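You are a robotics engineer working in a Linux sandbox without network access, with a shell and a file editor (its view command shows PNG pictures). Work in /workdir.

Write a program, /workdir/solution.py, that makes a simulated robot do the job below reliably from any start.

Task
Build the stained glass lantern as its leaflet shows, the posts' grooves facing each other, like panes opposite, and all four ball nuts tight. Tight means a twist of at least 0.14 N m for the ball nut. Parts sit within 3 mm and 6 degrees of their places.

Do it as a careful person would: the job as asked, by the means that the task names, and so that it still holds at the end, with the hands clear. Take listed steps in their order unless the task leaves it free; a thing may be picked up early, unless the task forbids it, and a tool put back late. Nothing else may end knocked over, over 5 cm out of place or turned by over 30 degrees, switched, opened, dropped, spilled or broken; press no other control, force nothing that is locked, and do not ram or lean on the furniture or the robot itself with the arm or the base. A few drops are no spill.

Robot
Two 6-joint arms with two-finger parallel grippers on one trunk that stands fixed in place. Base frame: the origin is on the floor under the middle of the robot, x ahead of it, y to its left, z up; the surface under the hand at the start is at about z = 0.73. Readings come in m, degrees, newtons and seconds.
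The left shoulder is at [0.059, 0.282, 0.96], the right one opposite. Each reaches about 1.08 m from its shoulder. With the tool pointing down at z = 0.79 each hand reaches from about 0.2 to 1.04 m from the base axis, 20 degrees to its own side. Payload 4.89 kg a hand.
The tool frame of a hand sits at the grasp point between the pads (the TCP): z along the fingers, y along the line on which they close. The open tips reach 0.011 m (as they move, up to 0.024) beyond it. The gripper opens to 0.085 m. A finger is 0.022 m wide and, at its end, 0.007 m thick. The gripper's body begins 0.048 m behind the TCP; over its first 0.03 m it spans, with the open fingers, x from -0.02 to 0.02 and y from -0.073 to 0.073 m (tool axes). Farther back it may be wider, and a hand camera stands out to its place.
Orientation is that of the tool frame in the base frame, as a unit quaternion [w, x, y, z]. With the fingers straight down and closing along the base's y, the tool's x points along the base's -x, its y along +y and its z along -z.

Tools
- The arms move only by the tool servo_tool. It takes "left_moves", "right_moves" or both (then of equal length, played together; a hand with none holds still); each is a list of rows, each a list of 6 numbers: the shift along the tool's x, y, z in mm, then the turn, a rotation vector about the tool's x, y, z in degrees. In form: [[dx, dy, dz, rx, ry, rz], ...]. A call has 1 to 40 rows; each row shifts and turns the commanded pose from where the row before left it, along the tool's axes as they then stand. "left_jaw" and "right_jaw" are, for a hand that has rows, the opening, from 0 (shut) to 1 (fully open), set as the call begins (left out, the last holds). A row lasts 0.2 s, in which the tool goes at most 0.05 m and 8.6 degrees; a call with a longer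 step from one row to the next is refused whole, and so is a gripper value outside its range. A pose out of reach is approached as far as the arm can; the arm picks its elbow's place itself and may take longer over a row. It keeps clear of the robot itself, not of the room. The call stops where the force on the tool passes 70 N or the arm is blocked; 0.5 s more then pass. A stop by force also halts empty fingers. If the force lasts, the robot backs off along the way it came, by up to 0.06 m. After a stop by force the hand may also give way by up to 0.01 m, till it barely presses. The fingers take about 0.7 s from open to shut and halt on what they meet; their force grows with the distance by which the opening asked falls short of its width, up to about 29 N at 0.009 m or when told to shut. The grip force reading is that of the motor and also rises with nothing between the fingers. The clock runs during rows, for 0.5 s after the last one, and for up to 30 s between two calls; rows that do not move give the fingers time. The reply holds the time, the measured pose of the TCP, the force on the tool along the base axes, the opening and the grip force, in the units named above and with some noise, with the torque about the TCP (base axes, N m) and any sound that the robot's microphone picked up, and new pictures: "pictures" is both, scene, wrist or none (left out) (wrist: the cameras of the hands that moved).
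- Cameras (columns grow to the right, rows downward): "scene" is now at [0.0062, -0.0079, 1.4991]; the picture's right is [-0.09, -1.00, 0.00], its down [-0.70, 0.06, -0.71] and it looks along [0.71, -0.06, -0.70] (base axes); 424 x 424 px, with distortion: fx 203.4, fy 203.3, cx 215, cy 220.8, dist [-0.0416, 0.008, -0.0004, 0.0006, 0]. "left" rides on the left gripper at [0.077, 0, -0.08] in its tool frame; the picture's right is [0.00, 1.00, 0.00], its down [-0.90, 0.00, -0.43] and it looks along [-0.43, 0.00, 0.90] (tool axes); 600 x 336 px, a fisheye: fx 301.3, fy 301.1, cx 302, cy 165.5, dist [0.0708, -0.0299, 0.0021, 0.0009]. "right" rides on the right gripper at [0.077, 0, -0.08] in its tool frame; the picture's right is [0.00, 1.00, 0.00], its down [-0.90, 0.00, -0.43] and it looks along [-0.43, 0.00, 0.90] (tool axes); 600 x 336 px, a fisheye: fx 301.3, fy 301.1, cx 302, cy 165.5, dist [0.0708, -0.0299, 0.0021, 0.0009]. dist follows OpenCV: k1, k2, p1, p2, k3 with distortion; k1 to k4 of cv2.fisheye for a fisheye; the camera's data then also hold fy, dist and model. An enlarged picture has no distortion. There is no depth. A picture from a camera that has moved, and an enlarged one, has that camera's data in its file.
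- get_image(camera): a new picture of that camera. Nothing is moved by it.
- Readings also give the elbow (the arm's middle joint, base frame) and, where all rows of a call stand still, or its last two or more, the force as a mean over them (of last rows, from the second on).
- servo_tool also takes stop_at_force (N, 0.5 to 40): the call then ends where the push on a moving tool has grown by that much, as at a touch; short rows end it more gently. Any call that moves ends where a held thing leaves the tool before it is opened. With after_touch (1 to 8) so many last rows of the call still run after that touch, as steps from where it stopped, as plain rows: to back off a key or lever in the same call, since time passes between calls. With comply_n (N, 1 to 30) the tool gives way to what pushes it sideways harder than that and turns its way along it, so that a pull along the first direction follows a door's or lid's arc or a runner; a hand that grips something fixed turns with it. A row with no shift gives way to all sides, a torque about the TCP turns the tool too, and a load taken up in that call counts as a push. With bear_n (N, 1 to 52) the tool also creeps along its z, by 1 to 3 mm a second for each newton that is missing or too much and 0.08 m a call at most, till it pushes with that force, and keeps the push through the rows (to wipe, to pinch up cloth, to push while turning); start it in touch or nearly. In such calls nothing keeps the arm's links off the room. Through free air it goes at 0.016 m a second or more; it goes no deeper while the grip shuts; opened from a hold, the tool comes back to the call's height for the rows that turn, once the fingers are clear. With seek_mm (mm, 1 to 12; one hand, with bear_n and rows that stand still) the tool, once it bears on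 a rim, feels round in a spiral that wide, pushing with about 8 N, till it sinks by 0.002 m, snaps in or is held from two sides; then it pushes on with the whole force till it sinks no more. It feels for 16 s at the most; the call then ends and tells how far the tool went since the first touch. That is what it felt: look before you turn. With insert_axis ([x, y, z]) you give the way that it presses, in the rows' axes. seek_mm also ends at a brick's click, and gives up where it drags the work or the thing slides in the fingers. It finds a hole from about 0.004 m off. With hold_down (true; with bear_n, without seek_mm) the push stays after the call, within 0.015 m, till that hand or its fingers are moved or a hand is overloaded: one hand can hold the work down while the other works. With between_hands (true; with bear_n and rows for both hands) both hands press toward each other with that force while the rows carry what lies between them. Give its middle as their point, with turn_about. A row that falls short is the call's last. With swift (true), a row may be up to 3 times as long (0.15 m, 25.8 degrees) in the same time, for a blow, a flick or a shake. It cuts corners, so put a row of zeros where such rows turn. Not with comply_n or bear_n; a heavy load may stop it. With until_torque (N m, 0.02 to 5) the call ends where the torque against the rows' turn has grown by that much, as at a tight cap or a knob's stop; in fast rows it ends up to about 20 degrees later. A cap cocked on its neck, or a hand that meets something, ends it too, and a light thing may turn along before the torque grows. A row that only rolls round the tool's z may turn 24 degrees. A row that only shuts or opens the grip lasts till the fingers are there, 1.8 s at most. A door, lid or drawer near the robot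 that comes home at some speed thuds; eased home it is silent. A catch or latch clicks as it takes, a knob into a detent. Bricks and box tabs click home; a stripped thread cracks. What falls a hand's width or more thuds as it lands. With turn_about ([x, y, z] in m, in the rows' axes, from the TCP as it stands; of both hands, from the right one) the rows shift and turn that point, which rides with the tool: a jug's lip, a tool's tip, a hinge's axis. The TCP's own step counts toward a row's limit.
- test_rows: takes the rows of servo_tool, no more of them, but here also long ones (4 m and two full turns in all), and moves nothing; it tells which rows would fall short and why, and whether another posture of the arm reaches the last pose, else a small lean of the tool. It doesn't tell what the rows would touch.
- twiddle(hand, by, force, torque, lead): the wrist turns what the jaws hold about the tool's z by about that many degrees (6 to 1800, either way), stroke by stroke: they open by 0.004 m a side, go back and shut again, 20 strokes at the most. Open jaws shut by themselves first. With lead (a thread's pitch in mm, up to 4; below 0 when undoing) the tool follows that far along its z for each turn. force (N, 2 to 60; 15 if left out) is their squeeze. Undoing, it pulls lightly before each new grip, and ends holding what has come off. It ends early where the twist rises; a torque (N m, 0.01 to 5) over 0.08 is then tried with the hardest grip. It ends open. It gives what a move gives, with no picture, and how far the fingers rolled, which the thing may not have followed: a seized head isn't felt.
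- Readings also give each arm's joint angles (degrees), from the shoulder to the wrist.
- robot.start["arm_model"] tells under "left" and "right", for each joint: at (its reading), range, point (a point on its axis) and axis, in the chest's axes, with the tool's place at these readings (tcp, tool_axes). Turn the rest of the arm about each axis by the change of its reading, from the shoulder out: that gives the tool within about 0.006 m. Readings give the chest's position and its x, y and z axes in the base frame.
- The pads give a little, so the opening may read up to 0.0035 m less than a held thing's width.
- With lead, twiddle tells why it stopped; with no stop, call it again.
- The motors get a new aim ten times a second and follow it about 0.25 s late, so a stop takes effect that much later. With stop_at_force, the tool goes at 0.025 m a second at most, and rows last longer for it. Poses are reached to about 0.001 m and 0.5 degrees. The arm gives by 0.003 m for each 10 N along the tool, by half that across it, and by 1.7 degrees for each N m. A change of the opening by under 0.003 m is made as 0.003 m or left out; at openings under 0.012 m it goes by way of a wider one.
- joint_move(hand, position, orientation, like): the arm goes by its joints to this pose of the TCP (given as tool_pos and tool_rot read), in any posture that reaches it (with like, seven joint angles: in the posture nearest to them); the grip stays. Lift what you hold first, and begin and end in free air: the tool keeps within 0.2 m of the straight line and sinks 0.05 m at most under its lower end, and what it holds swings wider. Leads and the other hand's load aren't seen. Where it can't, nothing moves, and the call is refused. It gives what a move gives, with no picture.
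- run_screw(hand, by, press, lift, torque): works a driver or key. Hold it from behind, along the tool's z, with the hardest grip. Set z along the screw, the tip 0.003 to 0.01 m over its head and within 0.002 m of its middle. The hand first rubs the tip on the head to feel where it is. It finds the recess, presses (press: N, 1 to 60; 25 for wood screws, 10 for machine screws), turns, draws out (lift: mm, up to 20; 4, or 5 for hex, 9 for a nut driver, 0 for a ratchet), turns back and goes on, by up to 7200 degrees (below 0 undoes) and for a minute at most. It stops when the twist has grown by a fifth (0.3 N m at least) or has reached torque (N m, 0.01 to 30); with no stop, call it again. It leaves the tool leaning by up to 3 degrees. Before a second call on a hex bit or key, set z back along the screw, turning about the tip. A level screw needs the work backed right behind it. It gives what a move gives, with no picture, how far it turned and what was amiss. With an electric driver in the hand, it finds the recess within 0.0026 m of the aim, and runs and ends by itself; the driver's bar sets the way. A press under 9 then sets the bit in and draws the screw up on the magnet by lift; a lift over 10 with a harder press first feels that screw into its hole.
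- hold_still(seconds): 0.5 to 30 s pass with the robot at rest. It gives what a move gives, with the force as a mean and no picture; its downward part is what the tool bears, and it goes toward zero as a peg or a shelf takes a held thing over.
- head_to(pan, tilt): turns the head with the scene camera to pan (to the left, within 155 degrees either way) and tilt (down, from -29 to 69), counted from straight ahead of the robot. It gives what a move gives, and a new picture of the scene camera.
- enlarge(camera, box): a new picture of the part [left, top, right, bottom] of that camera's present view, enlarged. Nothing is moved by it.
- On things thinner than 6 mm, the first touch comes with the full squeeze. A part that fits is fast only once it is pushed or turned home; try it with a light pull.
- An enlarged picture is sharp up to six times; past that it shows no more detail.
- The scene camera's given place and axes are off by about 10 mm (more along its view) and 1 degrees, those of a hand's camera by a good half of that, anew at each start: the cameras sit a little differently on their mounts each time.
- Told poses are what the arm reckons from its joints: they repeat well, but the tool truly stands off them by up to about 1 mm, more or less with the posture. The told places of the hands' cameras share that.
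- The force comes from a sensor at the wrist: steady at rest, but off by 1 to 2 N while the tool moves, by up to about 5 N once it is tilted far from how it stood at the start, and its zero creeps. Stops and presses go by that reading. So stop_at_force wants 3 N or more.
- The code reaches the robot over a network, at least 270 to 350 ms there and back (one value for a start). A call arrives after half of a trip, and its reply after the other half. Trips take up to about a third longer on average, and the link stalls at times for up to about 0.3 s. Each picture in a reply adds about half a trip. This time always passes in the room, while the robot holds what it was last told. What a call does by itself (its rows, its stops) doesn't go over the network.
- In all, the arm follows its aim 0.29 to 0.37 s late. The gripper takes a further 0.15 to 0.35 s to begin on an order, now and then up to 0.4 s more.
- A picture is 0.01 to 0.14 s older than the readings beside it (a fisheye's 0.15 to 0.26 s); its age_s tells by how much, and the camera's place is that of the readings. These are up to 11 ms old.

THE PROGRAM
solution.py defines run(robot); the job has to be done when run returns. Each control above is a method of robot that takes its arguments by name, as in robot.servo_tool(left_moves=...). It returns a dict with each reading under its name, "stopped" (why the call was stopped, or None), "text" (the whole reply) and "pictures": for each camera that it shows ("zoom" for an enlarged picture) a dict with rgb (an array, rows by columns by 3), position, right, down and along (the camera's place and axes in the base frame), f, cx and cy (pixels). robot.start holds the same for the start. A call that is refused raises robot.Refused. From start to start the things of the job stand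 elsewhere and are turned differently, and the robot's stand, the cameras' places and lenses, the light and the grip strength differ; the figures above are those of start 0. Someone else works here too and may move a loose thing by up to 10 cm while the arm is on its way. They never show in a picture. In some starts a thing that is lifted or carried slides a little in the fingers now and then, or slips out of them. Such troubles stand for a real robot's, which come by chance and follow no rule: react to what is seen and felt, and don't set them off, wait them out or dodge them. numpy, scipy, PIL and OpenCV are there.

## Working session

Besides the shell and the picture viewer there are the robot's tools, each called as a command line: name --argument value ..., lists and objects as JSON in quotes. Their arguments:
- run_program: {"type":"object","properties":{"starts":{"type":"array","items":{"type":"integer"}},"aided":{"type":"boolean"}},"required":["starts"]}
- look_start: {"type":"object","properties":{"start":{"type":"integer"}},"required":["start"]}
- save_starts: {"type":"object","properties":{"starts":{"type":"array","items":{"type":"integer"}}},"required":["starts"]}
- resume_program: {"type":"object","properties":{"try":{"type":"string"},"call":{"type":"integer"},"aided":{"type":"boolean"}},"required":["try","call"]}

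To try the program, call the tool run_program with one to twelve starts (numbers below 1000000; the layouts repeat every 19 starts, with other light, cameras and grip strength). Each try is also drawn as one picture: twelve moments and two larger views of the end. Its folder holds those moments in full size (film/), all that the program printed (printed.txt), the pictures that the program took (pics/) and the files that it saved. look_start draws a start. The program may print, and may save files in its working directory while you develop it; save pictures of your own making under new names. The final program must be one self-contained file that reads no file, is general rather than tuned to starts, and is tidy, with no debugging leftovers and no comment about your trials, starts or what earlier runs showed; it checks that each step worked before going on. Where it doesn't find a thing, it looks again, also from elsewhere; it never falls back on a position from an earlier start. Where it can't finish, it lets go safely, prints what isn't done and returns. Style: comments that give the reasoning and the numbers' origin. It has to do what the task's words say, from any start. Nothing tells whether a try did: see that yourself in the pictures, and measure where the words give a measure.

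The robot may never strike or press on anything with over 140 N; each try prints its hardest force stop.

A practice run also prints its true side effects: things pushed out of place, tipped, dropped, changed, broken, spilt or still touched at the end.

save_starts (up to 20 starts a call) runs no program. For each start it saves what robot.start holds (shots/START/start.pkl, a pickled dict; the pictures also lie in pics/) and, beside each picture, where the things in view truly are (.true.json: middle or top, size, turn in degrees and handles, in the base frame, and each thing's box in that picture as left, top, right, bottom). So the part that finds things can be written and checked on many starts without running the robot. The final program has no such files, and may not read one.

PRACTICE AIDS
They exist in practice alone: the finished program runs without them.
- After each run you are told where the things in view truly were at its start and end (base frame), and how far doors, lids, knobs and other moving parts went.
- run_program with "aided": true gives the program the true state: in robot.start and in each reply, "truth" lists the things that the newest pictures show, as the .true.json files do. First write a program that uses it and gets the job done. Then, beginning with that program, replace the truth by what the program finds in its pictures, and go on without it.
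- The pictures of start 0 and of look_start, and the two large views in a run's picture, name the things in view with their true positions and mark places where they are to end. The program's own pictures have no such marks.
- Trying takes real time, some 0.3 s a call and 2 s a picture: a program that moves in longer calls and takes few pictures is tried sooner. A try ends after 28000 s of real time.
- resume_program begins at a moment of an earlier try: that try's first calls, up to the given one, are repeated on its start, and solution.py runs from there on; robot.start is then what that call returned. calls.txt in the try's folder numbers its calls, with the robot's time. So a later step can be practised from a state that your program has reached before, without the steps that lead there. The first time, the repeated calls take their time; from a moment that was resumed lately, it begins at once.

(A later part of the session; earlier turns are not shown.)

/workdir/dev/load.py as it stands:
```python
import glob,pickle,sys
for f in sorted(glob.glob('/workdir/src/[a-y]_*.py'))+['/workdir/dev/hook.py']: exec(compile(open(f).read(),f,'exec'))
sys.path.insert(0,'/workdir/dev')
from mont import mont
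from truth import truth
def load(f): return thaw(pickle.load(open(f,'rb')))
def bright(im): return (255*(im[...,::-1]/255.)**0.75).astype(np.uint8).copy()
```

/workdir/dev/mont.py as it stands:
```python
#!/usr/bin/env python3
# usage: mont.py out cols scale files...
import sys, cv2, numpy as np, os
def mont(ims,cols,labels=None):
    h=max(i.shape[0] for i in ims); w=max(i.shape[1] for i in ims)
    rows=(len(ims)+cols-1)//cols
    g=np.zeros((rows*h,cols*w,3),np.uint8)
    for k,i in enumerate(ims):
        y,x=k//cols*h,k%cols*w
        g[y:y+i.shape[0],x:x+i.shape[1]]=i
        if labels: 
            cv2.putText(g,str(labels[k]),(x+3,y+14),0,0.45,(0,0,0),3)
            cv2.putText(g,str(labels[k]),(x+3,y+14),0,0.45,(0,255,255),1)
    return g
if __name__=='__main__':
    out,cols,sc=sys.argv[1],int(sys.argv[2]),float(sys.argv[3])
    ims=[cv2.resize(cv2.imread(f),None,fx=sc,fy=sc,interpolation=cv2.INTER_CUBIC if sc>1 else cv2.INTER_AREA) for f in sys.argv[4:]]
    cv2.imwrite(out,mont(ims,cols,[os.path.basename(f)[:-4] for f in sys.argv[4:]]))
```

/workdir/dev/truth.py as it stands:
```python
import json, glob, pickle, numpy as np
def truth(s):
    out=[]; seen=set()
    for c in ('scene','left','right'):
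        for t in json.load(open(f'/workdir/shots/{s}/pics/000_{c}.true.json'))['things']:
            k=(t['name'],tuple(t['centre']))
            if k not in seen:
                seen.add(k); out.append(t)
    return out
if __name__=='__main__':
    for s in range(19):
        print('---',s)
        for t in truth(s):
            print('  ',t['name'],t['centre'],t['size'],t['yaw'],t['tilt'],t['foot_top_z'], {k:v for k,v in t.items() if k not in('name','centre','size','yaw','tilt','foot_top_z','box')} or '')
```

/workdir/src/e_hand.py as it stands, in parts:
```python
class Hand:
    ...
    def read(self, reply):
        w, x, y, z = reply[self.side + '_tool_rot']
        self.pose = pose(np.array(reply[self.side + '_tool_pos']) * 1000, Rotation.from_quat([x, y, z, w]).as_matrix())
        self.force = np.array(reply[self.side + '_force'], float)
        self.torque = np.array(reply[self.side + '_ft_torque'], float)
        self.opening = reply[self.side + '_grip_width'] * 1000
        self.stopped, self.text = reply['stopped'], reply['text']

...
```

run_program --starts '[100,101,102,103,104,105,106,107]'

```text
start 100: the program ran to its end; ended at 1588 s after 662 calls; force stops 0; side effects: none; picture: runs/027_start100/film.png
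truly, at the start (base frame, m): lantern base middle [0.679, -0.02, 0.805], turned -3.0 degrees; candle dish middle [0.431, -0.273, 0.736], turned 29.0 degrees; tea light middle [0.682, -0.16, 0.748], turned -56.0 degrees; grooved corner post middle [0.648, 0.239, 0.795], turned -175.0 degrees; grooved corner post middle [0.653, 0.195, 0.795], turned 95.0 degrees; grooved corner post middle [0.657, 0.151, 0.795], turned -85.0 degrees; grooved corner post middle [0.661, 0.107, 0.795], turned 95.0 degrees; tulip pane middle [0.778, 0.253, 0.794], turned -175.0 degrees; diamond pane middle [0.79, 0.122, 0.794], turned -175.0 degrees; tulip pane middle [0.782, 0.209, 0.794], turned -175.0 degrees; diamond pane middle [0.786, 0.165, 0.794], turned -175.0 degrees; top frame middle [0.783, -0.207, 0.756], turned 90.0 degrees; lantern roof middle [0.833, -0.01, 0.756], turned -164.0 degrees; ball nut middle [0.829, -0.365, 0.74], turned 119.0 degrees; ball nut middle [0.541, -0.128, 0.74], turned -171.0 degrees; ball nut middle [0.873, -0.14, 0.74], turned 14.0 degrees
truly, at the end (base frame, m): lantern base middle [0.679, -0.02, 0.805], turned -3.0 degrees; candle dish middle [0.679, -0.019, 0.758], turned 60.0 degrees; tea light middle [0.679, -0.02, 0.763], turned 1.0 degrees; grooved corner post middle [0.726, 0.022, 0.807], turned 176.0 degrees; grooved corner post middle [0.721, -0.067, 0.807], turned 87.0 degrees; grooved corner post middle [0.637, 0.028, 0.807], turned -93.0 degrees; grooved corner post middle [0.631, -0.062, 0.807], turned -7.0 degrees; tulip pane middle [0.682, 0.024, 0.806], turned 177.0 degrees; diamond pane middle [0.635, -0.017, 0.806], turned 86.0 degrees; tulip pane middle [0.676, -0.065, 0.806], turned 177.0 degrees; diamond pane middle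 [0.724, -0.023, 0.806], turned -93.0 degrees; top frame middle [0.727, -0.068, 0.835], turned 131.0 degrees; lantern roof middle [0.833, -0.01, 0.756], turned -164.0 degrees; ball nut middle [0.829, -0.365, 0.74], turned 119.0 degrees; ball nut middle [0.384, -0.039, 0.742], turned 52.0 degrees; ball nut middle [0.873, -0.14, 0.74], turned 14.0 degrees
post 4: dropped for a test
pane 4: dropped for a test
frame: dropped for a test
frame: the left hand has no clear way
frame: the left hand has no clear way
frame: the left hand has no clear way
frame: the left hand has no clear way
frame: the left hand has no clear way
frame: the left hand has no clear way
Stopped: the frame could not be built in.
While leaving: the left hand has no clear way.
Not built in: frame, nut 1, nut 2, nut 3, nut 4, roof.

start 101: the program crashed; ended at 909 s after 422 calls; force stops 0; side effects: none; picture: runs/027_start101/film.png
truly, at the start (base frame, m): lantern base middle [0.627, -0.076, 0.805], turned 82.0 degrees; candle dish middle [0.554, -0.278, 0.746], turned 42.0 degrees; tea light middle [0.505, -0.03, 0.738], turned 34.0 degrees; grooved corner post middle [0.604, 0.248, 0.795], turned 162.0 degrees; grooved corner post middle [0.59, 0.206, 0.795], turned 72.0 degrees; grooved corner post middle [0.576, 0.164, 0.795], turned -108.0 degrees; grooved corner post middle [0.562, 0.122, 0.795], turned 72.0 degrees; tulip pane middle [0.728, 0.208, 0.794], turned 162.0 degrees; diamond pane middle [0.686, 0.083, 0.794], turned 162.0 degrees; tulip pane middle [0.714, 0.166, 0.794], turned 162.0 degrees; diamond pane middle [0.7, 0.125, 0.794], turned 162.0 degrees; top frame middle [0.723, -0.288, 0.756], turned 100.0 degrees; lantern roof middle [0.68,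 -0.456, 0.764], turned -118.0 degrees; ball nut middle [0.802, -0.413, 0.75], turned -122.0 degrees; ball nut middle [0.739, -0.157, 0.74], turned 104.0 degrees; ball nut middle [0.466, -0.364, 0.74], turned -143.0 degrees
truly, at the end (base frame, m): lantern base middle [0.627, -0.076, 0.805], turned 82.0 degrees; candle dish middle [0.626, -0.076, 0.758], turned 77.0 degrees; tea light middle [0.627, -0.078, 0.763], turned 42.0 degrees; grooved corner post middle [0.677, -0.038, 0.807], turned 171.0 degrees; grooved corner post middle [0.665, -0.128, 0.807], turned 82.0 degrees; grooved corner post middle [0.588, -0.025, 0.807], turned -98.0 degrees; grooved corner post middle [0.576, -0.115, 0.807], turned -8.0 degrees; tulip pane middle [0.671, -0.084, 0.806], turned 82.0 degrees; diamond pane middle [0.687, 0.084, 0.794], turned 162.0 degrees; tulip pane middle [0.651, 0.044, 0.775], turned 155.0 degrees; diamond pane middle [0.7, 0.125, 0.794], turned 162.0 degrees; top frame middle [0.723, -0.288, 0.756], turned 100.0 degrees; lantern roof middle [0.68, -0.456, 0.764], turned -118.0 degrees; ball nut middle [0.802, -0.413, 0.75], turned -122.0 degrees; ball nut middle [0.824, -0.116, 0.74], turned 133.0 degrees; ball nut middle [0.466, -0.364, 0.74], turned -143.0 degrees
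nut 2: the nut 2 is no longer where it was
light: dropped for a test
pane 2: dropped for a test
Traceback (most recent call last):
  File "solution.py", line 2554, in run
    _run(Counted(robot))
    ~~~~^^^^^^^^^^^^^^^^
  File "solution.py", line 2381, in run
    builder.build_in(parts)
    ~~~~~~~~~~~~~~~~^^^^^^^
  File "solution.py", line 2552, in build_in
    b0(b, parts)
    ~~^^^^^^^^^^
  File "solution.py", line 2301, in build_in
    self.attempt(part, failures[part] % 2)
    ~~~~~~~~~~~~^^^^^^^^^^^^^^^^^^^^^^^^^^
  File "solution.py", line 2288, in attempt
    self.fetch(hand, part)
    ~~~~~~~~~~^^^^^^^^^^^^
  File "solution.py", line 2039, in fetch
    self.locate(self.use(hand), part)
    ~~~~~~~~~~~^^^^^^^^^^^^^^^^^^^^^^
  File "solution.py", line 1645, in locate
    self.search(self.use(hand), part, attempt // 2)
    ~~~~~~~~~~~^^^^^^^^^^^^^^^^^^^^^^^^^^^^^^^^^^^^
  File "solution.py", line 1599, in search
    if any(look() for look in looks):
       ~~~^^^^^^^^^^^^^^^^^^^^^^^^^^
  File "solution.py", line 1599, in <genexpr>
    if any(look() for look in looks):
           ~~~~^^
  File "solution.py", line 1580, in spot_leaning
    for T, share in likely_poses(part, self.tidy(Overview(pictures, near, 10), part), near, self.room):
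                    ~~~~~~~~~~~~^^^^^^^^^^^^^^^^^^^^^^^^^^^^^^^^^^^^^^^^^^^^^^^^^^^^^^^^^^^^^^^^^^^^^^
  File "solution.py", line 2529, in likely_poses
    R = _lp0(part, view, near, room)
  File "solution.py", line 1283, in likely_poses
    best = best[in_the_open(middles[best], turns[best])]
                ~~~~~~~~~~~^^^^^^^^^^^^^^^^^^^^^^^^^^^^
  File "solution.py", line 1265, in in_the_open
    return room.gaps(np.c_[places.reshape(-1, 3), np.zeros(places.size // 3)], (part.name,)).reshape(len(places), -1).min(1) > -2.5
           ~~~~~~~~~~~~~~~~~~~~~~~~~~~~~~~~~~~~~~~~~~~~~~~~~~~~~~~~~~~~~~~~~~~~~~~~~~~~~~~~~~~~~~~~~^^^^^^^^^^^^^^^^^
ValueError: cannot reshape array of size 0 into shape (0,newaxis)

start 102: the program ran to its end; ended at 473 s after 179 calls; force stops 0; side effects: none; picture: runs/027_start102/film.png
truly, at the start (base frame, m): lantern base middle [0.691, -0.058, 0.805], turned -175.0 degrees; candle dish middle [0.462, -0.368, 0.745], turned 179.0 degrees; tea light middle [0.726, -0.389, 0.748], turned 28.0 degrees; grooved corner post middle [0.538, 0.233, 0.795], turned 175.0 degrees; grooved corner post middle [0.534, 0.189, 0.795], turned 85.0 degrees; grooved corner post middle [0.53, 0.146, 0.795], turned -95.0 degrees; grooved corner post middle [0.526, 0.102, 0.795], turned 85.0 degrees; tulip pane middle [0.667, 0.223, 0.794], turned 175.0 degrees; diamond pane middle [0.655, 0.091, 0.794], turned 175.0 degrees; tulip pane middle [0.663, 0.179, 0.794], turned 175.0 degrees; diamond pane middle [0.659, 0.135, 0.794], turned 175.0 degrees; top frame middle [0.658, -0.259, 0.756], turned 93.0 degrees; lantern roof middle [0.523, -0.209, 0.766], turned -180.0 degrees; ball nut middle [0.683, -0.455, 0.74], turned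 39.0 degrees; ball nut middle [0.614, -0.455, 0.74], turned -87.0 degrees; ball nut middle [0.47, -0.139, 0.74], turned -156.0 degrees
truly, at the end (base frame, m): lantern base middle [0.665, -0.045, 0.805], turned -160.0 degrees; candle dish middle [0.669, -0.006, 0.76], turned -120.0 degrees; tea light middle [0.726, -0.389, 0.748], turned 28.0 degrees; grooved corner post middle [0.538, 0.233, 0.795], turned 175.0 degrees; grooved corner post middle [0.534, 0.189, 0.795], turned 85.0 degrees; grooved corner post middle [0.53, 0.146, 0.795], turned -95.0 degrees; grooved corner post middle [0.526, 0.102, 0.795], turned 85.0 degrees; tulip pane middle [0.667, 0.223, 0.794], turned 175.0 degrees; diamond pane middle [0.655, 0.091, 0.794], turned 175.0 degrees; tulip pane middle [0.663, 0.179, 0.794], turned 175.0 degrees; diamond pane middle [0.659, 0.135, 0.794], turned 175.0 degrees; top frame middle [0.658, -0.259, 0.756], turned 93.0 degrees; lantern roof middle [0.523, -0.209, 0.766], turned -180.0 degrees; ball nut middle [0.683, -0.455, 0.74], turned 39.0 degrees; ball nut middle [0.614, -0.455, 0.74], turned -87.0 degrees; ball nut middle [0.47, -0.139, 0.74], turned -156.0 degrees
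dish: dropped for a test
dish: neither hand can get at the dish
dish: neither hand can get at the dish
dish: neither hand can get at the dish
dish: neither hand can get at the dish
dish: neither hand can get at the dish
dish: neither hand can get at the dish
Stopped: the dish could not be built in.
Not built in: dish, light, post 1, post 2, post 3, post 4, pane 1, pane 2, pane 3, pane 4, frame, nut 1, nut 2, nut 3, nut 4, roof.

start 103: the program ran to its end; ended at 1734 s after 718 calls; force stops 0; side effects: none; picture: runs/027_start103/film.png
truly, at the start (base frame, m): lantern base middle [0.833, -0.019, 0.805], turned 82.0 degrees; candle dish middle [0.68, -0.08, 0.736], turned 140.0 degrees; tea light middle [0.866, -0.343, 0.748], turned -62.0 degrees; grooved corner post middle [0.692, 0.268, 0.795], turned -175.0 degrees; grooved corner post middle [0.695, 0.224, 0.795], turned 95.0 degrees; grooved corner post middle [0.699, 0.18, 0.795], turned -85.0 degrees; grooved corner post middle [0.702, 0.136, 0.795], turned 95.0 degrees; tulip pane middle [0.821, 0.28, 0.794], turned -175.0 degrees; diamond pane middle [0.832, 0.148, 0.794], turned -175.0 degrees; tulip pane middle [0.825, 0.236, 0.794], turned -175.0 degrees; diamond pane middle [0.828, 0.192, 0.794], turned -175.0 degrees; top frame middle [0.851, -0.207, 0.756], turned 92.0 degrees; lantern roof middle [0.519, -0.313, 0.756], turned 41.0 degrees; ball nut middle [0.752, -0.189, 0.75], turned -172.0 degrees; ball nut middle [0.69, 0.016, 0.74], turned -155.0 degrees; ball nut middle [0.571, -0.073, 0.74], turned -102.0 degrees
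truly, at the end (base frame, m): lantern base middle [0.767, 0.005, 0.805], turned 85.0 degrees; candle dish middle [0.767, 0.005, 0.758], turned 161.0 degrees; tea light middle [0.767, 0.005, 0.763], turned -68.0 degrees; grooved corner post middle [0.816, 0.046, 0.807], turned 175.0 degrees; grooved corner post middle [0.727, -0.008, 0.807], turned -43.0 degrees; grooved corner post middle [0.726, 0.054, 0.807], turned -95.0 degrees; grooved corner post middle [0.718, -0.036, 0.807], turned -5.0 degrees; tulip pane middle [0.821, 0.28, 0.794], turned -175.0 degrees; diamond pane middle [0.832, 0.148, 0.794], turned -175.0 degrees; tulip pane middle [0.825, 0.236, 0.794], turned -175.0 degrees; diamond pane middle [0.828, 0.192, 0.794], turned -175.0 degrees; top frame middle [0.851, -0.207, 0.756], turned 92.0 degrees; lantern roof middle [0.519, -0.313, 0.756], turned 41.0 degrees; ball nut middle [0.433, -0.063, 0.742], turned 55.0 degrees; ball nut middle [0.459, 0.076, 0.742], turned -34.0 degrees; ball nut middle [0.571, -0.073, 0.74], turned -102.0 degrees
post 2: dropped for a test
post 2: the post 2 was not recognised
post 2: the post 2 was not recognised
post 2: the post 2 is no longer where it was
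post 2: the post 2 was not recognised
post 2: the post 2 was not recognised
post 2: the post 2 was not recognised
Stopped: the post 2 could not be built in.
Not built in: post 2, pane 1, pane 2, pane 3, pane 4, frame, nut 1, nut 2, nut 3, nut 4, roof.

start 104: the program ran to its end; ended at 1383 s after 626 calls; force stops 0; side effects: lan pane1 is still touched; picture: runs/027_start104/film.png
truly, at the start (base frame, m): lantern base middle [0.569, -0.041, 0.805], turned -11.0 degrees; candle dish middle [0.573, -0.445, 0.736], turned -147.0 degrees; tea light middle [0.605, -0.366, 0.744], turned -18.0 degrees; grooved corner post middle [0.527, 0.265, 0.795], turned 163.0 degrees; grooved corner post middle [0.514, 0.223, 0.795], turned 73.0 degrees; grooved corner post middle [0.502, 0.18, 0.795], turned -107.0 degrees; grooved corner post middle [0.489, 0.138, 0.795], turned 73.0 degrees; tulip pane middle [0.652, 0.229, 0.794], turned 163.0 degrees; diamond pane middle [0.614, 0.103, 0.794], turned 163.0 degrees; tulip pane middle [0.639, 0.187, 0.794], turned 163.0 degrees; diamond pane middle [0.627, 0.145, 0.794], turned 163.0 degrees; top frame middle [0.633, -0.207, 0.756], turned 90.0 degrees; lantern roof middle [0.422, -0.344, 0.764], turned 168.0 degrees; ball nut middle [0.423, -0.023, 0.74], turned 156.0 degrees; ball nut middle [0.721, -0.126, 0.74], turned -106.0 degrees; ball nut middle [0.72, -0.322, 0.74], turned 22.0 degrees
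truly, at the end (base frame, m): lantern base middle [0.569, -0.041, 0.805], turned -11.0 degrees; candle dish middle [0.569, -0.041, 0.758], turned -94.0 degrees; tea light middle [0.569, -0.04, 0.763], turned -22.0 degrees; grooved corner post middle [0.622, -0.005, 0.807], turned 173.0 degrees; grooved corner post middle [0.605, -0.093, 0.807], turned 74.0 degrees; grooved corner post middle [0.533, 0.012, 0.807], turned -101.0 degrees; grooved corner post middle [0.516, -0.076, 0.807], turned -10.0 degrees; tulip pane middle [0.525, -0.032, 0.806], turned 79.0 degrees; diamond pane middle [0.257, 0.058, 0.771], turned 174.0 degrees; tulip pane middle [0.614, -0.05, 0.806], turned 79.0 degrees; diamond pane middle [0.578, 0.004, 0.806], turned 169.0 degrees; top frame middle [0.633, -0.207, 0.756], turned 90.0 degrees; lantern roof middle [0.422, -0.344, 0.764], turned 168.0 degrees; ball nut middle [0.336, 0.005, 0.742], turned -68.0 degrees; ball nut middle [0.309, -0.065, 0.742], turned 47.0 degrees; ball nut middle [0.72, -0.322, 0.74], turned 22.0 degrees
dish: the dish is no longer where it was
post 4: dropped for a test
pane 4: dropped for a test
pane 4: the left hand has no clear way
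pane 4: the left hand has no clear way
pane 4: the left hand has no clear way
pane 4: the left hand has no clear way
pane 4: the left hand has no clear way
pane 4: the left hand has no clear way
Stopped: the pane 4 could not be built in.
While leaving: the left hand has no clear way.
Not built in: pane 4, frame, nut 1, nut 2, nut 3, nut 4, roof.

start 105: the program ran to its end; ended at 1497 s after 693 calls; force stops 0; side effects: none; picture: runs/027_start105/film.png
truly, at the start (base frame, m): lantern base middle [0.704, -0.019, 0.805], turned 91.0 degrees; candle dish middle [0.706, -0.263, 0.746], turned -79.0 degrees; tea light middle [0.563, -0.003, 0.738], turned -172.0 degrees; grooved corner post middle [0.614, 0.273, 0.795], turned 175.0 degrees; grooved corner post middle [0.61, 0.229, 0.795], turned 85.0 degrees; grooved corner post middle [0.606, 0.186, 0.795], turned -95.0 degrees; grooved corner post middle [0.602, 0.142, 0.795], turned 85.0 degrees; tulip pane middle [0.744, 0.264, 0.794], turned 175.0 degrees; diamond pane middle [0.732, 0.132, 0.794], turned 175.0 degrees; tulip pane middle [0.74, 0.22, 0.794], turned 175.0 degrees; diamond pane middle [0.736, 0.176, 0.794], turned 175.0 degrees; top frame middle [0.834, -0.179, 0.756], turned 91.0 degrees; lantern roof middle [0.663, -0.393, 0.756], turned -6.0 degrees; ball nut middle [0.603, -0.278, 0.74], turned 178.0 degrees; ball nut middle [0.896, -0.293, 0.75], turned -72.0 degrees; ball nut middle [0.568, -0.116, 0.74], turned -178.0 degrees
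truly, at the end (base frame, m): lantern base middle [0.704, -0.019, 0.805], turned 91.0 degrees; candle dish middle [0.705, -0.019, 0.758], turned -34.0 degrees; tea light middle [0.705, -0.018, 0.763], turned -43.0 degrees; grooved corner post middle [0.749, 0.027, 0.807], turned -180.0 degrees; grooved corner post middle [0.751, -0.063, 0.807], turned 90.0 degrees; grooved corner post middle [0.658, 0.025, 0.807], turned -88.0 degrees; grooved corner post middle [0.661, -0.065, 0.807], turned -1.0 degrees; tulip pane middle [0.703, 0.027, 0.806], turned -179.0 degrees; diamond pane middle [0.66, -0.02, 0.806], turned 92.0 degrees; tulip pane middle [0.705, -0.065, 0.806], turned -178.0 degrees; diamond pane middle [0.75, -0.019, 0.806], turned 92.0 degrees; top frame middle [0.705, -0.019, 0.866], turned 92.0 degrees; lantern roof middle [0.663, -0.393, 0.756], turned -6.0 degrees; ball nut middle [0.603, -0.278, 0.74], turned 178.0 degrees; ball nut middle [0.897, -0.293, 0.75], turned 19.0 degrees; ball nut middle [0.454, 0.031, 0.742], turned -61.0 degrees
light: dropped for a test
pane 2: dropped for a test
frame: it slipped out of the fingers
frame: dropped for a test
Stopped: experiment over.
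Not built in: nut 1, nut 2, nut 3, nut 4, roof.

start 106: the program ran to its end; ended at 1687 s after 741 calls; force stops 0; side effects: none; picture: runs/027_start106/film.png
truly, at the start (base frame, m): lantern base middle [0.786, -0.005, 0.805], turned -91.0 degrees; candle dish middle [0.654, -0.196, 0.746], turned -143.0 degrees; tea light middle [0.546, -0.154, 0.738], turned 151.0 degrees; grooved corner post middle [0.661, 0.26, 0.795], turned 175.0 degrees; grooved corner post middle [0.657, 0.216, 0.795], turned 85.0 degrees; grooved corner post middle [0.653, 0.173, 0.795], turned -95.0 degrees; grooved corner post middle [0.65, 0.129, 0.795], turned 85.0 degrees; tulip pane middle [0.79, 0.251, 0.794], turned 175.0 degrees; diamond pane middle [0.779, 0.12, 0.794], turned 175.0 degrees; tulip pane middle [0.787, 0.207, 0.794], turned 175.0 degrees; diamond pane middle [0.783, 0.163, 0.794], turned 175.0 degrees; top frame middle [0.837, -0.195, 0.756], turned 89.0 degrees; lantern roof middle [0.592, -0.019, 0.756], turned -61.0 degrees; ball nut middle [0.82, -0.37, 0.74], turned 28.0 degrees; ball nut middle [0.884, -0.358, 0.742], turned -104.0 degrees; ball nut middle [0.614, -0.307, 0.74], turned 152.0 degrees
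truly, at the end (base frame, m): lantern base middle [0.749, -0.02, 0.805], turned -107.0 degrees; candle dish middle [0.749, -0.02, 0.758], turned -153.0 degrees; tea light middle [0.749, -0.02, 0.763], turned 150.0 degrees; grooved corner post middle [0.806, 0.01, 0.807], turned 164.0 degrees; grooved corner post middle [0.693, -0.05, 0.807], turned -20.0 degrees; grooved corner post middle [0.72, 0.036, 0.807], turned -109.0 degrees; grooved corner post middle [0.779, -0.076, 0.807], turned 73.0 degrees; tulip pane middle [0.762, 0.022, 0.806], turned 163.0 degrees; diamond pane middle [0.792, -0.033, 0.806], turned -107.0 degrees; tulip pane middle [0.736, -0.063, 0.806], turned 164.0 degrees; diamond pane middle [0.706, -0.006, 0.806], turned -107.0 degrees; top frame middle [0.749, -0.02, 0.866], turned 72.0 degrees; lantern roof middle [0.478, 0.056, 0.756], turned -50.0 degrees; ball nut middle [0.82, -0.37, 0.74], turned 28.0 degrees; ball nut middle [0.884, -0.358, 0.742], turned -104.0 degrees; ball nut middle [0.614, -0.307, 0.74], turned 152.0 degrees
dish: dropped for a test
pane 3: dropped for a test
frame: dropped for a test
Stopped: experiment over.
Not built in: nut 1, nut 2, nut 3, nut 4, roof.

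start 107: the program ran to its end; ended at 1444 s after 608 calls; force stops 0; side effects: none; picture: runs/027_start107/film.png
truly, at the start (base frame, m): lantern base middle [0.558, -0.156, 0.805], turned -93.0 degrees; candle dish middle [0.527, -0.346, 0.746], turned -13.0 degrees; tea light middle [0.453, -0.526, 0.738], turned -64.0 degrees; grooved corner post middle [0.452, 0.191, 0.795], turned 174.0 degrees; grooved corner post middle [0.447, 0.147, 0.795], turned 84.0 degrees; grooved corner post middle [0.443, 0.103, 0.795], turned -96.0 degrees; grooved corner post middle [0.438, 0.059, 0.795], turned 84.0 degrees; tulip pane middle [0.581, 0.179, 0.794], turned 174.0 degrees; diamond pane middle [0.568, 0.048, 0.794], turned 174.0 degrees; tulip pane middle [0.577, 0.135, 0.794], turned 174.0 degrees; diamond pane middle [0.572, 0.092, 0.794], turned 174.0 degrees; top frame middle [0.633, -0.307, 0.756], turned 90.0 degrees; lantern roof middle [0.366, -0.086, 0.756], turned 35.0 degrees; ball nut middle [0.693, -0.478, 0.74], turned -72.0 degrees; ball nut middle [0.403, -0.405, 0.74], turned 179.0 degrees; ball nut middle [0.397, -0.203, 0.74], turned 79.0 degrees
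truly, at the end (base frame, m): lantern base middle [0.558, -0.156, 0.805], turned -93.0 degrees; candle dish middle [0.558, -0.156, 0.758], turned -18.0 degrees; tea light middle [0.558, -0.156, 0.763], turned 23.0 degrees; grooved corner post middle [0.605, -0.114, 0.807], turned 177.0 degrees; grooved corner post middle [0.629, -0.209, 0.767], turned -136.0 degrees; grooved corner post middle [0.515, -0.109, 0.807], turned -93.0 degrees; grooved corner post middle [0.6, -0.204, 0.83], turned 87.0 degrees; tulip pane middle [0.581, 0.179, 0.794], turned 174.0 degrees; diamond pane middle [0.568, 0.048, 0.794], turned 174.0 degrees; tulip pane middle [0.577, 0.135, 0.794], turned 174.0 degrees; diamond pane middle [0.572, 0.092, 0.794], turned 174.0 degrees; top frame middle [0.633, -0.305, 0.756], turned 90.0 degrees; lantern roof middle [0.366, -0.086, 0.756], turned 35.0 degrees; ball nut middle [0.693, -0.478, 0.74], turned -72.0 degrees; ball nut middle [0.403, -0.405, 0.74], turned 179.0 degrees; ball nut middle [0.287, 0.007, 0.742], turned -90.0 degrees
post 2: dropped for a test
post 2: the post 2 was not recognised
post 2: the post 2 was not recognised
post 2: the post 2 was not recognised
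post 2: the post 2 was not recognised
post 2: the post 2 was not recognised
post 2: the post 2 was not recognised
Stopped: the post 2 could not be built in.
Not built in: post 2, pane 1, pane 2, pane 3, pane 4, frame, nut 1, nut 2, nut 3, nut 4, roof.
```

```bash
cd /workdir; for s in 100 104 102; do echo "=== $s"; awk '/EXPERIMENT/{n=NR} {l[NR]=$0} END{for(i=n;i<n+26&&i<=NR;i++)print l[i]}' runs/027_start$s/log.txt | grep -v '^#####' | cut -c1-165; done
```

```text
=== 100
EXPERIMENT drop frame [699.78 -51.79 918.83] yaw 13.78 tilt 0.27
TROUBLE frame dropped for a test [743.8 -40.9 942.5] yaw -76.35 tilt 179.38
 spot frame False
 spot frame False
 spot frame False
 spot frame False
 spot frame False
 spot frame False
 leaning frame ['0.92 0.63', '0.91 0.63', '0.92 0.63', '0.91 0.63', '0.91 0.62'] [731.22 -70.84 832.9 ] yaw -100.55 tilt 110.00
 spot frame False
 spot frame False
 spot frame False
 spot frame False
 spot frame False
 spot frame False
 leaning frame ['0.87 0.64', '0.87 0.63', '0.88 0.63', '0.88 0.63'] [725.77 -66.04 830.26] yaw 37.57 tilt 70.01
measure frame [726.12 -66.01 830.77] yaw 37.38 tilt 70.16 q 0.93 moved [0.35 0.03 0.51] 0.7s
 shove #621 False [726.12 -66.01 830.77] yaw 37.38 tilt 70.16 F [-0.9  0.2 -0.1] T [ -40. -120.  -50.] open 84.9 
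 spot frame False
 spot frame False
 spot frame False
 spot frame False
 spot frame False
 spot frame [720.78 -50.89 777.  ] yaw 15.00 tilt 0.00
measure frame [720.78 -50.89 777.  ] yaw 15.00 tilt 0.00 q 0.00 moved [0. 0. 0.] 0.1s
=== 104
EXPERIMENT drop pane 4 [587.94 -32.86 913.12] yaw -4.47 tilt 0.16
TROUBLE pane 4 dropped for a test [ 588.7  -32.6 1016.8] yaw 175.53 tilt 179.84
 spot pane 4 False
 spot pane 4 [573.08 -96.2  868.  ] yaw 170.00 tilt 90.00
measure pane 4 [573.08 -96.2  868.  ] yaw 170.00 tilt 90.00 q 0.00 moved [0. 0. 0.] 0.2s
measure pane 4 [650.23 -51.42 747.16] yaw -95.18 tilt 104.05 q 0.41 moved [  77.15   44.79 -120.84] 0.6s
 leaning pane 4 ['0.42 0.55', '0.45 0.54', '0.46 0.54'] [543.2   -1.27 864.7 ] yaw -4.27 tilt 140.52
 spot pane 4 False
 spot pane 4 [625.28 -26.25 868.  ] yaw -102.00 tilt 90.00
measure pane 4 [625.28 -26.25 868.  ] yaw -102.00 tilt 90.00 q 0.00 moved [0. 0. 0.] 0.2s
 leaning pane 4 ['0.66 0.55', '0.69 0.55'] [534.91 -29.6  902.19] yaw -10.18 tilt 126.42
measure pane 4 [584.56 -91.72 807.7 ] yaw 170.26 tilt 95.52 q 0.41 moved [ 49.65 -62.12 -94.49] 0.6s
 odd [537.15 -29.   900.19] yaw -10.32 tilt 125.41 0.68
 tight leg 1 [549.84 -32.94 947.6 ] yaw 174.08 tilt 176.85
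 follow pane 4 q 0.73 [-0.98 -0.34 -0.03] [ 0.47 -0.03 -0.72]
 short -0.1 (3.6, np.float64(28.79654251921089), 5) False
 close_on #616 pane 4 tool [549.2 -30.9 902.6] yaw 173.46 tilt 176.55 held [ 0.09  0.   -0.04] F [-0.1 -0.7  1.9] T [130.  10.  50.] open 4.3 
 held pane 4 q 0.12 [12.55 -0.26 -8.64] [0.08 2.87 0.65] open 4.3
 held pane 4 q 0.16 [12.76 -0.3  -8.96] [0.06 3.06 0.63] open 4.3
 lower #626 [245.17  32.96 788.61] yaw -6.85 tilt 111.85 tool [255.    40.34 793.88] yaw -140.00 tilt 130.00
TROUBLE pane 4 the left hand has no clear way [278.3  14.2 819.6] yaw -139.93 tilt 130.06
TROUBLE pane 4 the left hand has no clear way [278.3  14.2 819.6] yaw -139.93 tilt 130.06
TROUBLE pane 4 the left hand has no clear way [278.3  14.2 819.6] yaw -139.93 tilt 130.06
=== 102
EXPERIMENT drop dish [622.87 -15.45 915.74] yaw 6.09 tilt 0.22
TROUBLE dish dropped for a test [622.5 -14.7 942. ] yaw 126.00 tilt 179.89
 spot dish False
 spot dish [669.79  -4.93 758.35] yaw 0.00 tilt 0.00
measure dish [668.33  -6.47 755.44] yaw -2.16 tilt 4.52 q 0.77 moved [-1.46 -1.54 -2.91] 0.5s
 shove #123 False [668.33  -6.47 755.44] yaw -2.16 tilt 4.52 F [ 0.1 -0.6  0.6] T [70. 10. 30.] open 85.3 
measure dish [669.24  -7.11 745.86] yaw 0.85 tilt 8.49 q 0.61 moved [ 0.91 -0.64 -9.59] 0.4s
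 shove #128 False [669.24  -7.11 745.86] yaw 0.85 tilt 8.49 F [0.  0.2 0. ] T [-30.  10.  10.] open 85.3 
TROUBLE dish neither hand can get at the dish [665.4  -3.5 910.1] yaw 90.65 tilt 178.06
measure dish [667.98  -6.51 755.65] yaw -2.98 tilt 6.33 q 0.90 moved [-1.26  0.6   9.79] 0.5s
 shove #133 False [667.98  -6.51 755.65] yaw -2.98 tilt 6.33 F [ 0.1 -0.2 -0.3] T [10. 20. 30.] open 85.3 
measure dish [668.19  -6.27 755.29] yaw 1.08 tilt 4.73 q 0.89 moved [ 0.21  0.23 -0.36] 0.4s
 shove #138 False [668.19  -6.27 755.29] yaw 1.08 tilt 4.73 F [0.7 0.2 0.6] T [-20. 110.  10.] open 85.3 
TROUBLE dish neither hand can get at the dish [671.4  -8.1 909.9] yaw -89.84 tilt 177.48
measure dish [667.9   -6.44 756.07] yaw 0.51 tilt 4.81 q 0.95 moved [-0.29 -0.17  0.79] 0.5s
 shove #143 False [667.9   -6.44 756.07] yaw 0.51 tilt 4.81 F [-0.4 -0.7  0.3] T [ 90. -40.  40.] open 85.3 
measure dish [668.17  -6.31 755.01] yaw -0.01 tilt 4.61 q 0.88 moved [ 0.27  0.13 -1.07] 0.5s
 shove #148 False [668.17  -6.31 755.01] yaw -0.01 tilt 4.61 F [0.9 0.5 0.5] T [-60. 150.  20.] open 85.3 
TROUBLE dish neither hand can get at the dish [671.   -7.2 910.9] yaw -90.33 tilt 177.89
measure dish [667.97  -6.54 755.79] yaw -2.86 tilt 6.26 q 0.88 moved [-0.2  -0.23  0.78] 0.5s
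 shove #153 False [667.97  -6.54 755.79] yaw -2.86 tilt 6.26 F [0.  0.  0.1] T [-30.  20.  60.] open 85.3 
measure dish [668.43  -6.18 755.14] yaw -1.97 tilt 4.71 q 0.88 moved [ 0.46  0.36 -0.65] 0.4s
```

```bash
cd /workdir; sed -n '/EXPERIMENT drop frame/,$p' runs/027_start100/log.txt | sed -n 28,44p | cut -c1-150; cat > /tmp/t.py <<'EOF'
exec(open('/workdir/dev/load.py').read())
rows=[]
for s,k in ((100,0),(104,1),(101,0),(103,0),(107,0)):
    f=sorted(glob.glob(f'runs/027_start{s}/data/*_lean_*'))[k]; part,P,near,things,others=load(f)
    ov=sorted(glob.glob(f'runs/027_start{s}/ov/*_lean_*'))[4*k:4*k+4]
    ims=[cv2.imread(o) for o in ov] if ov else [bright(p.rgb) for p in P]
    rows.append(np.hstack([cv2.resize(im[30:430,100:500],(300,300),interpolation=cv2.INTER_AREA) for im in ims]))
cv2.imwrite('view/m.jpg',np.vstack(rows))
EOF
python /tmp/t.py
```

```text
measure frame [725.83 -65.79 830.12] yaw 37.26 tilt 69.88 q 0.95 moved [-5.79  6.23 -3.61] 0.7s
 tight leg 1 [784.17 -26.04 867.43] yaw -52.74 tilt 152.24
 follow frame q 0.95 [ 0.03 -1.11  0.98] [-0.1   0.01 -0.1 ]
 short 0.1 (28, np.float64(5.938640106755038), np.float64(4.5)) False
 close_on #656 frame tool [767.6 -40.5 830.9] yaw -52.77 tilt 152.15 held [-0.5   0.    1.94] F [1.5 0.  4.8] T [-100.  400. -110.] open 30.0 
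 held frame q 0.93 [-0.84  0.45  5.91] [-1.3   3.09 -2.04] open 28.5
!! lower the left hand has no clear way
TROUBLE frame the left hand has no clear way [767.9 -40.5 868.4] yaw -52.57 tilt 152.30
##### frame
!! lower the left hand has no clear way
TROUBLE frame the left hand has no clear way [767.9 -40.5 868.4] yaw -52.57 tilt 152.30
##### frame
!! lower the left hand has no clear way
TROUBLE frame the left hand has no clear way [767.9 -40.5 868.4] yaw -52.57 tilt 152.30
##### frame
!! lower the left hand has no clear way
TROUBLE frame the left hand has no clear way [767.9 -40.5 868.4] yaw -52.57 tilt 152.30
```

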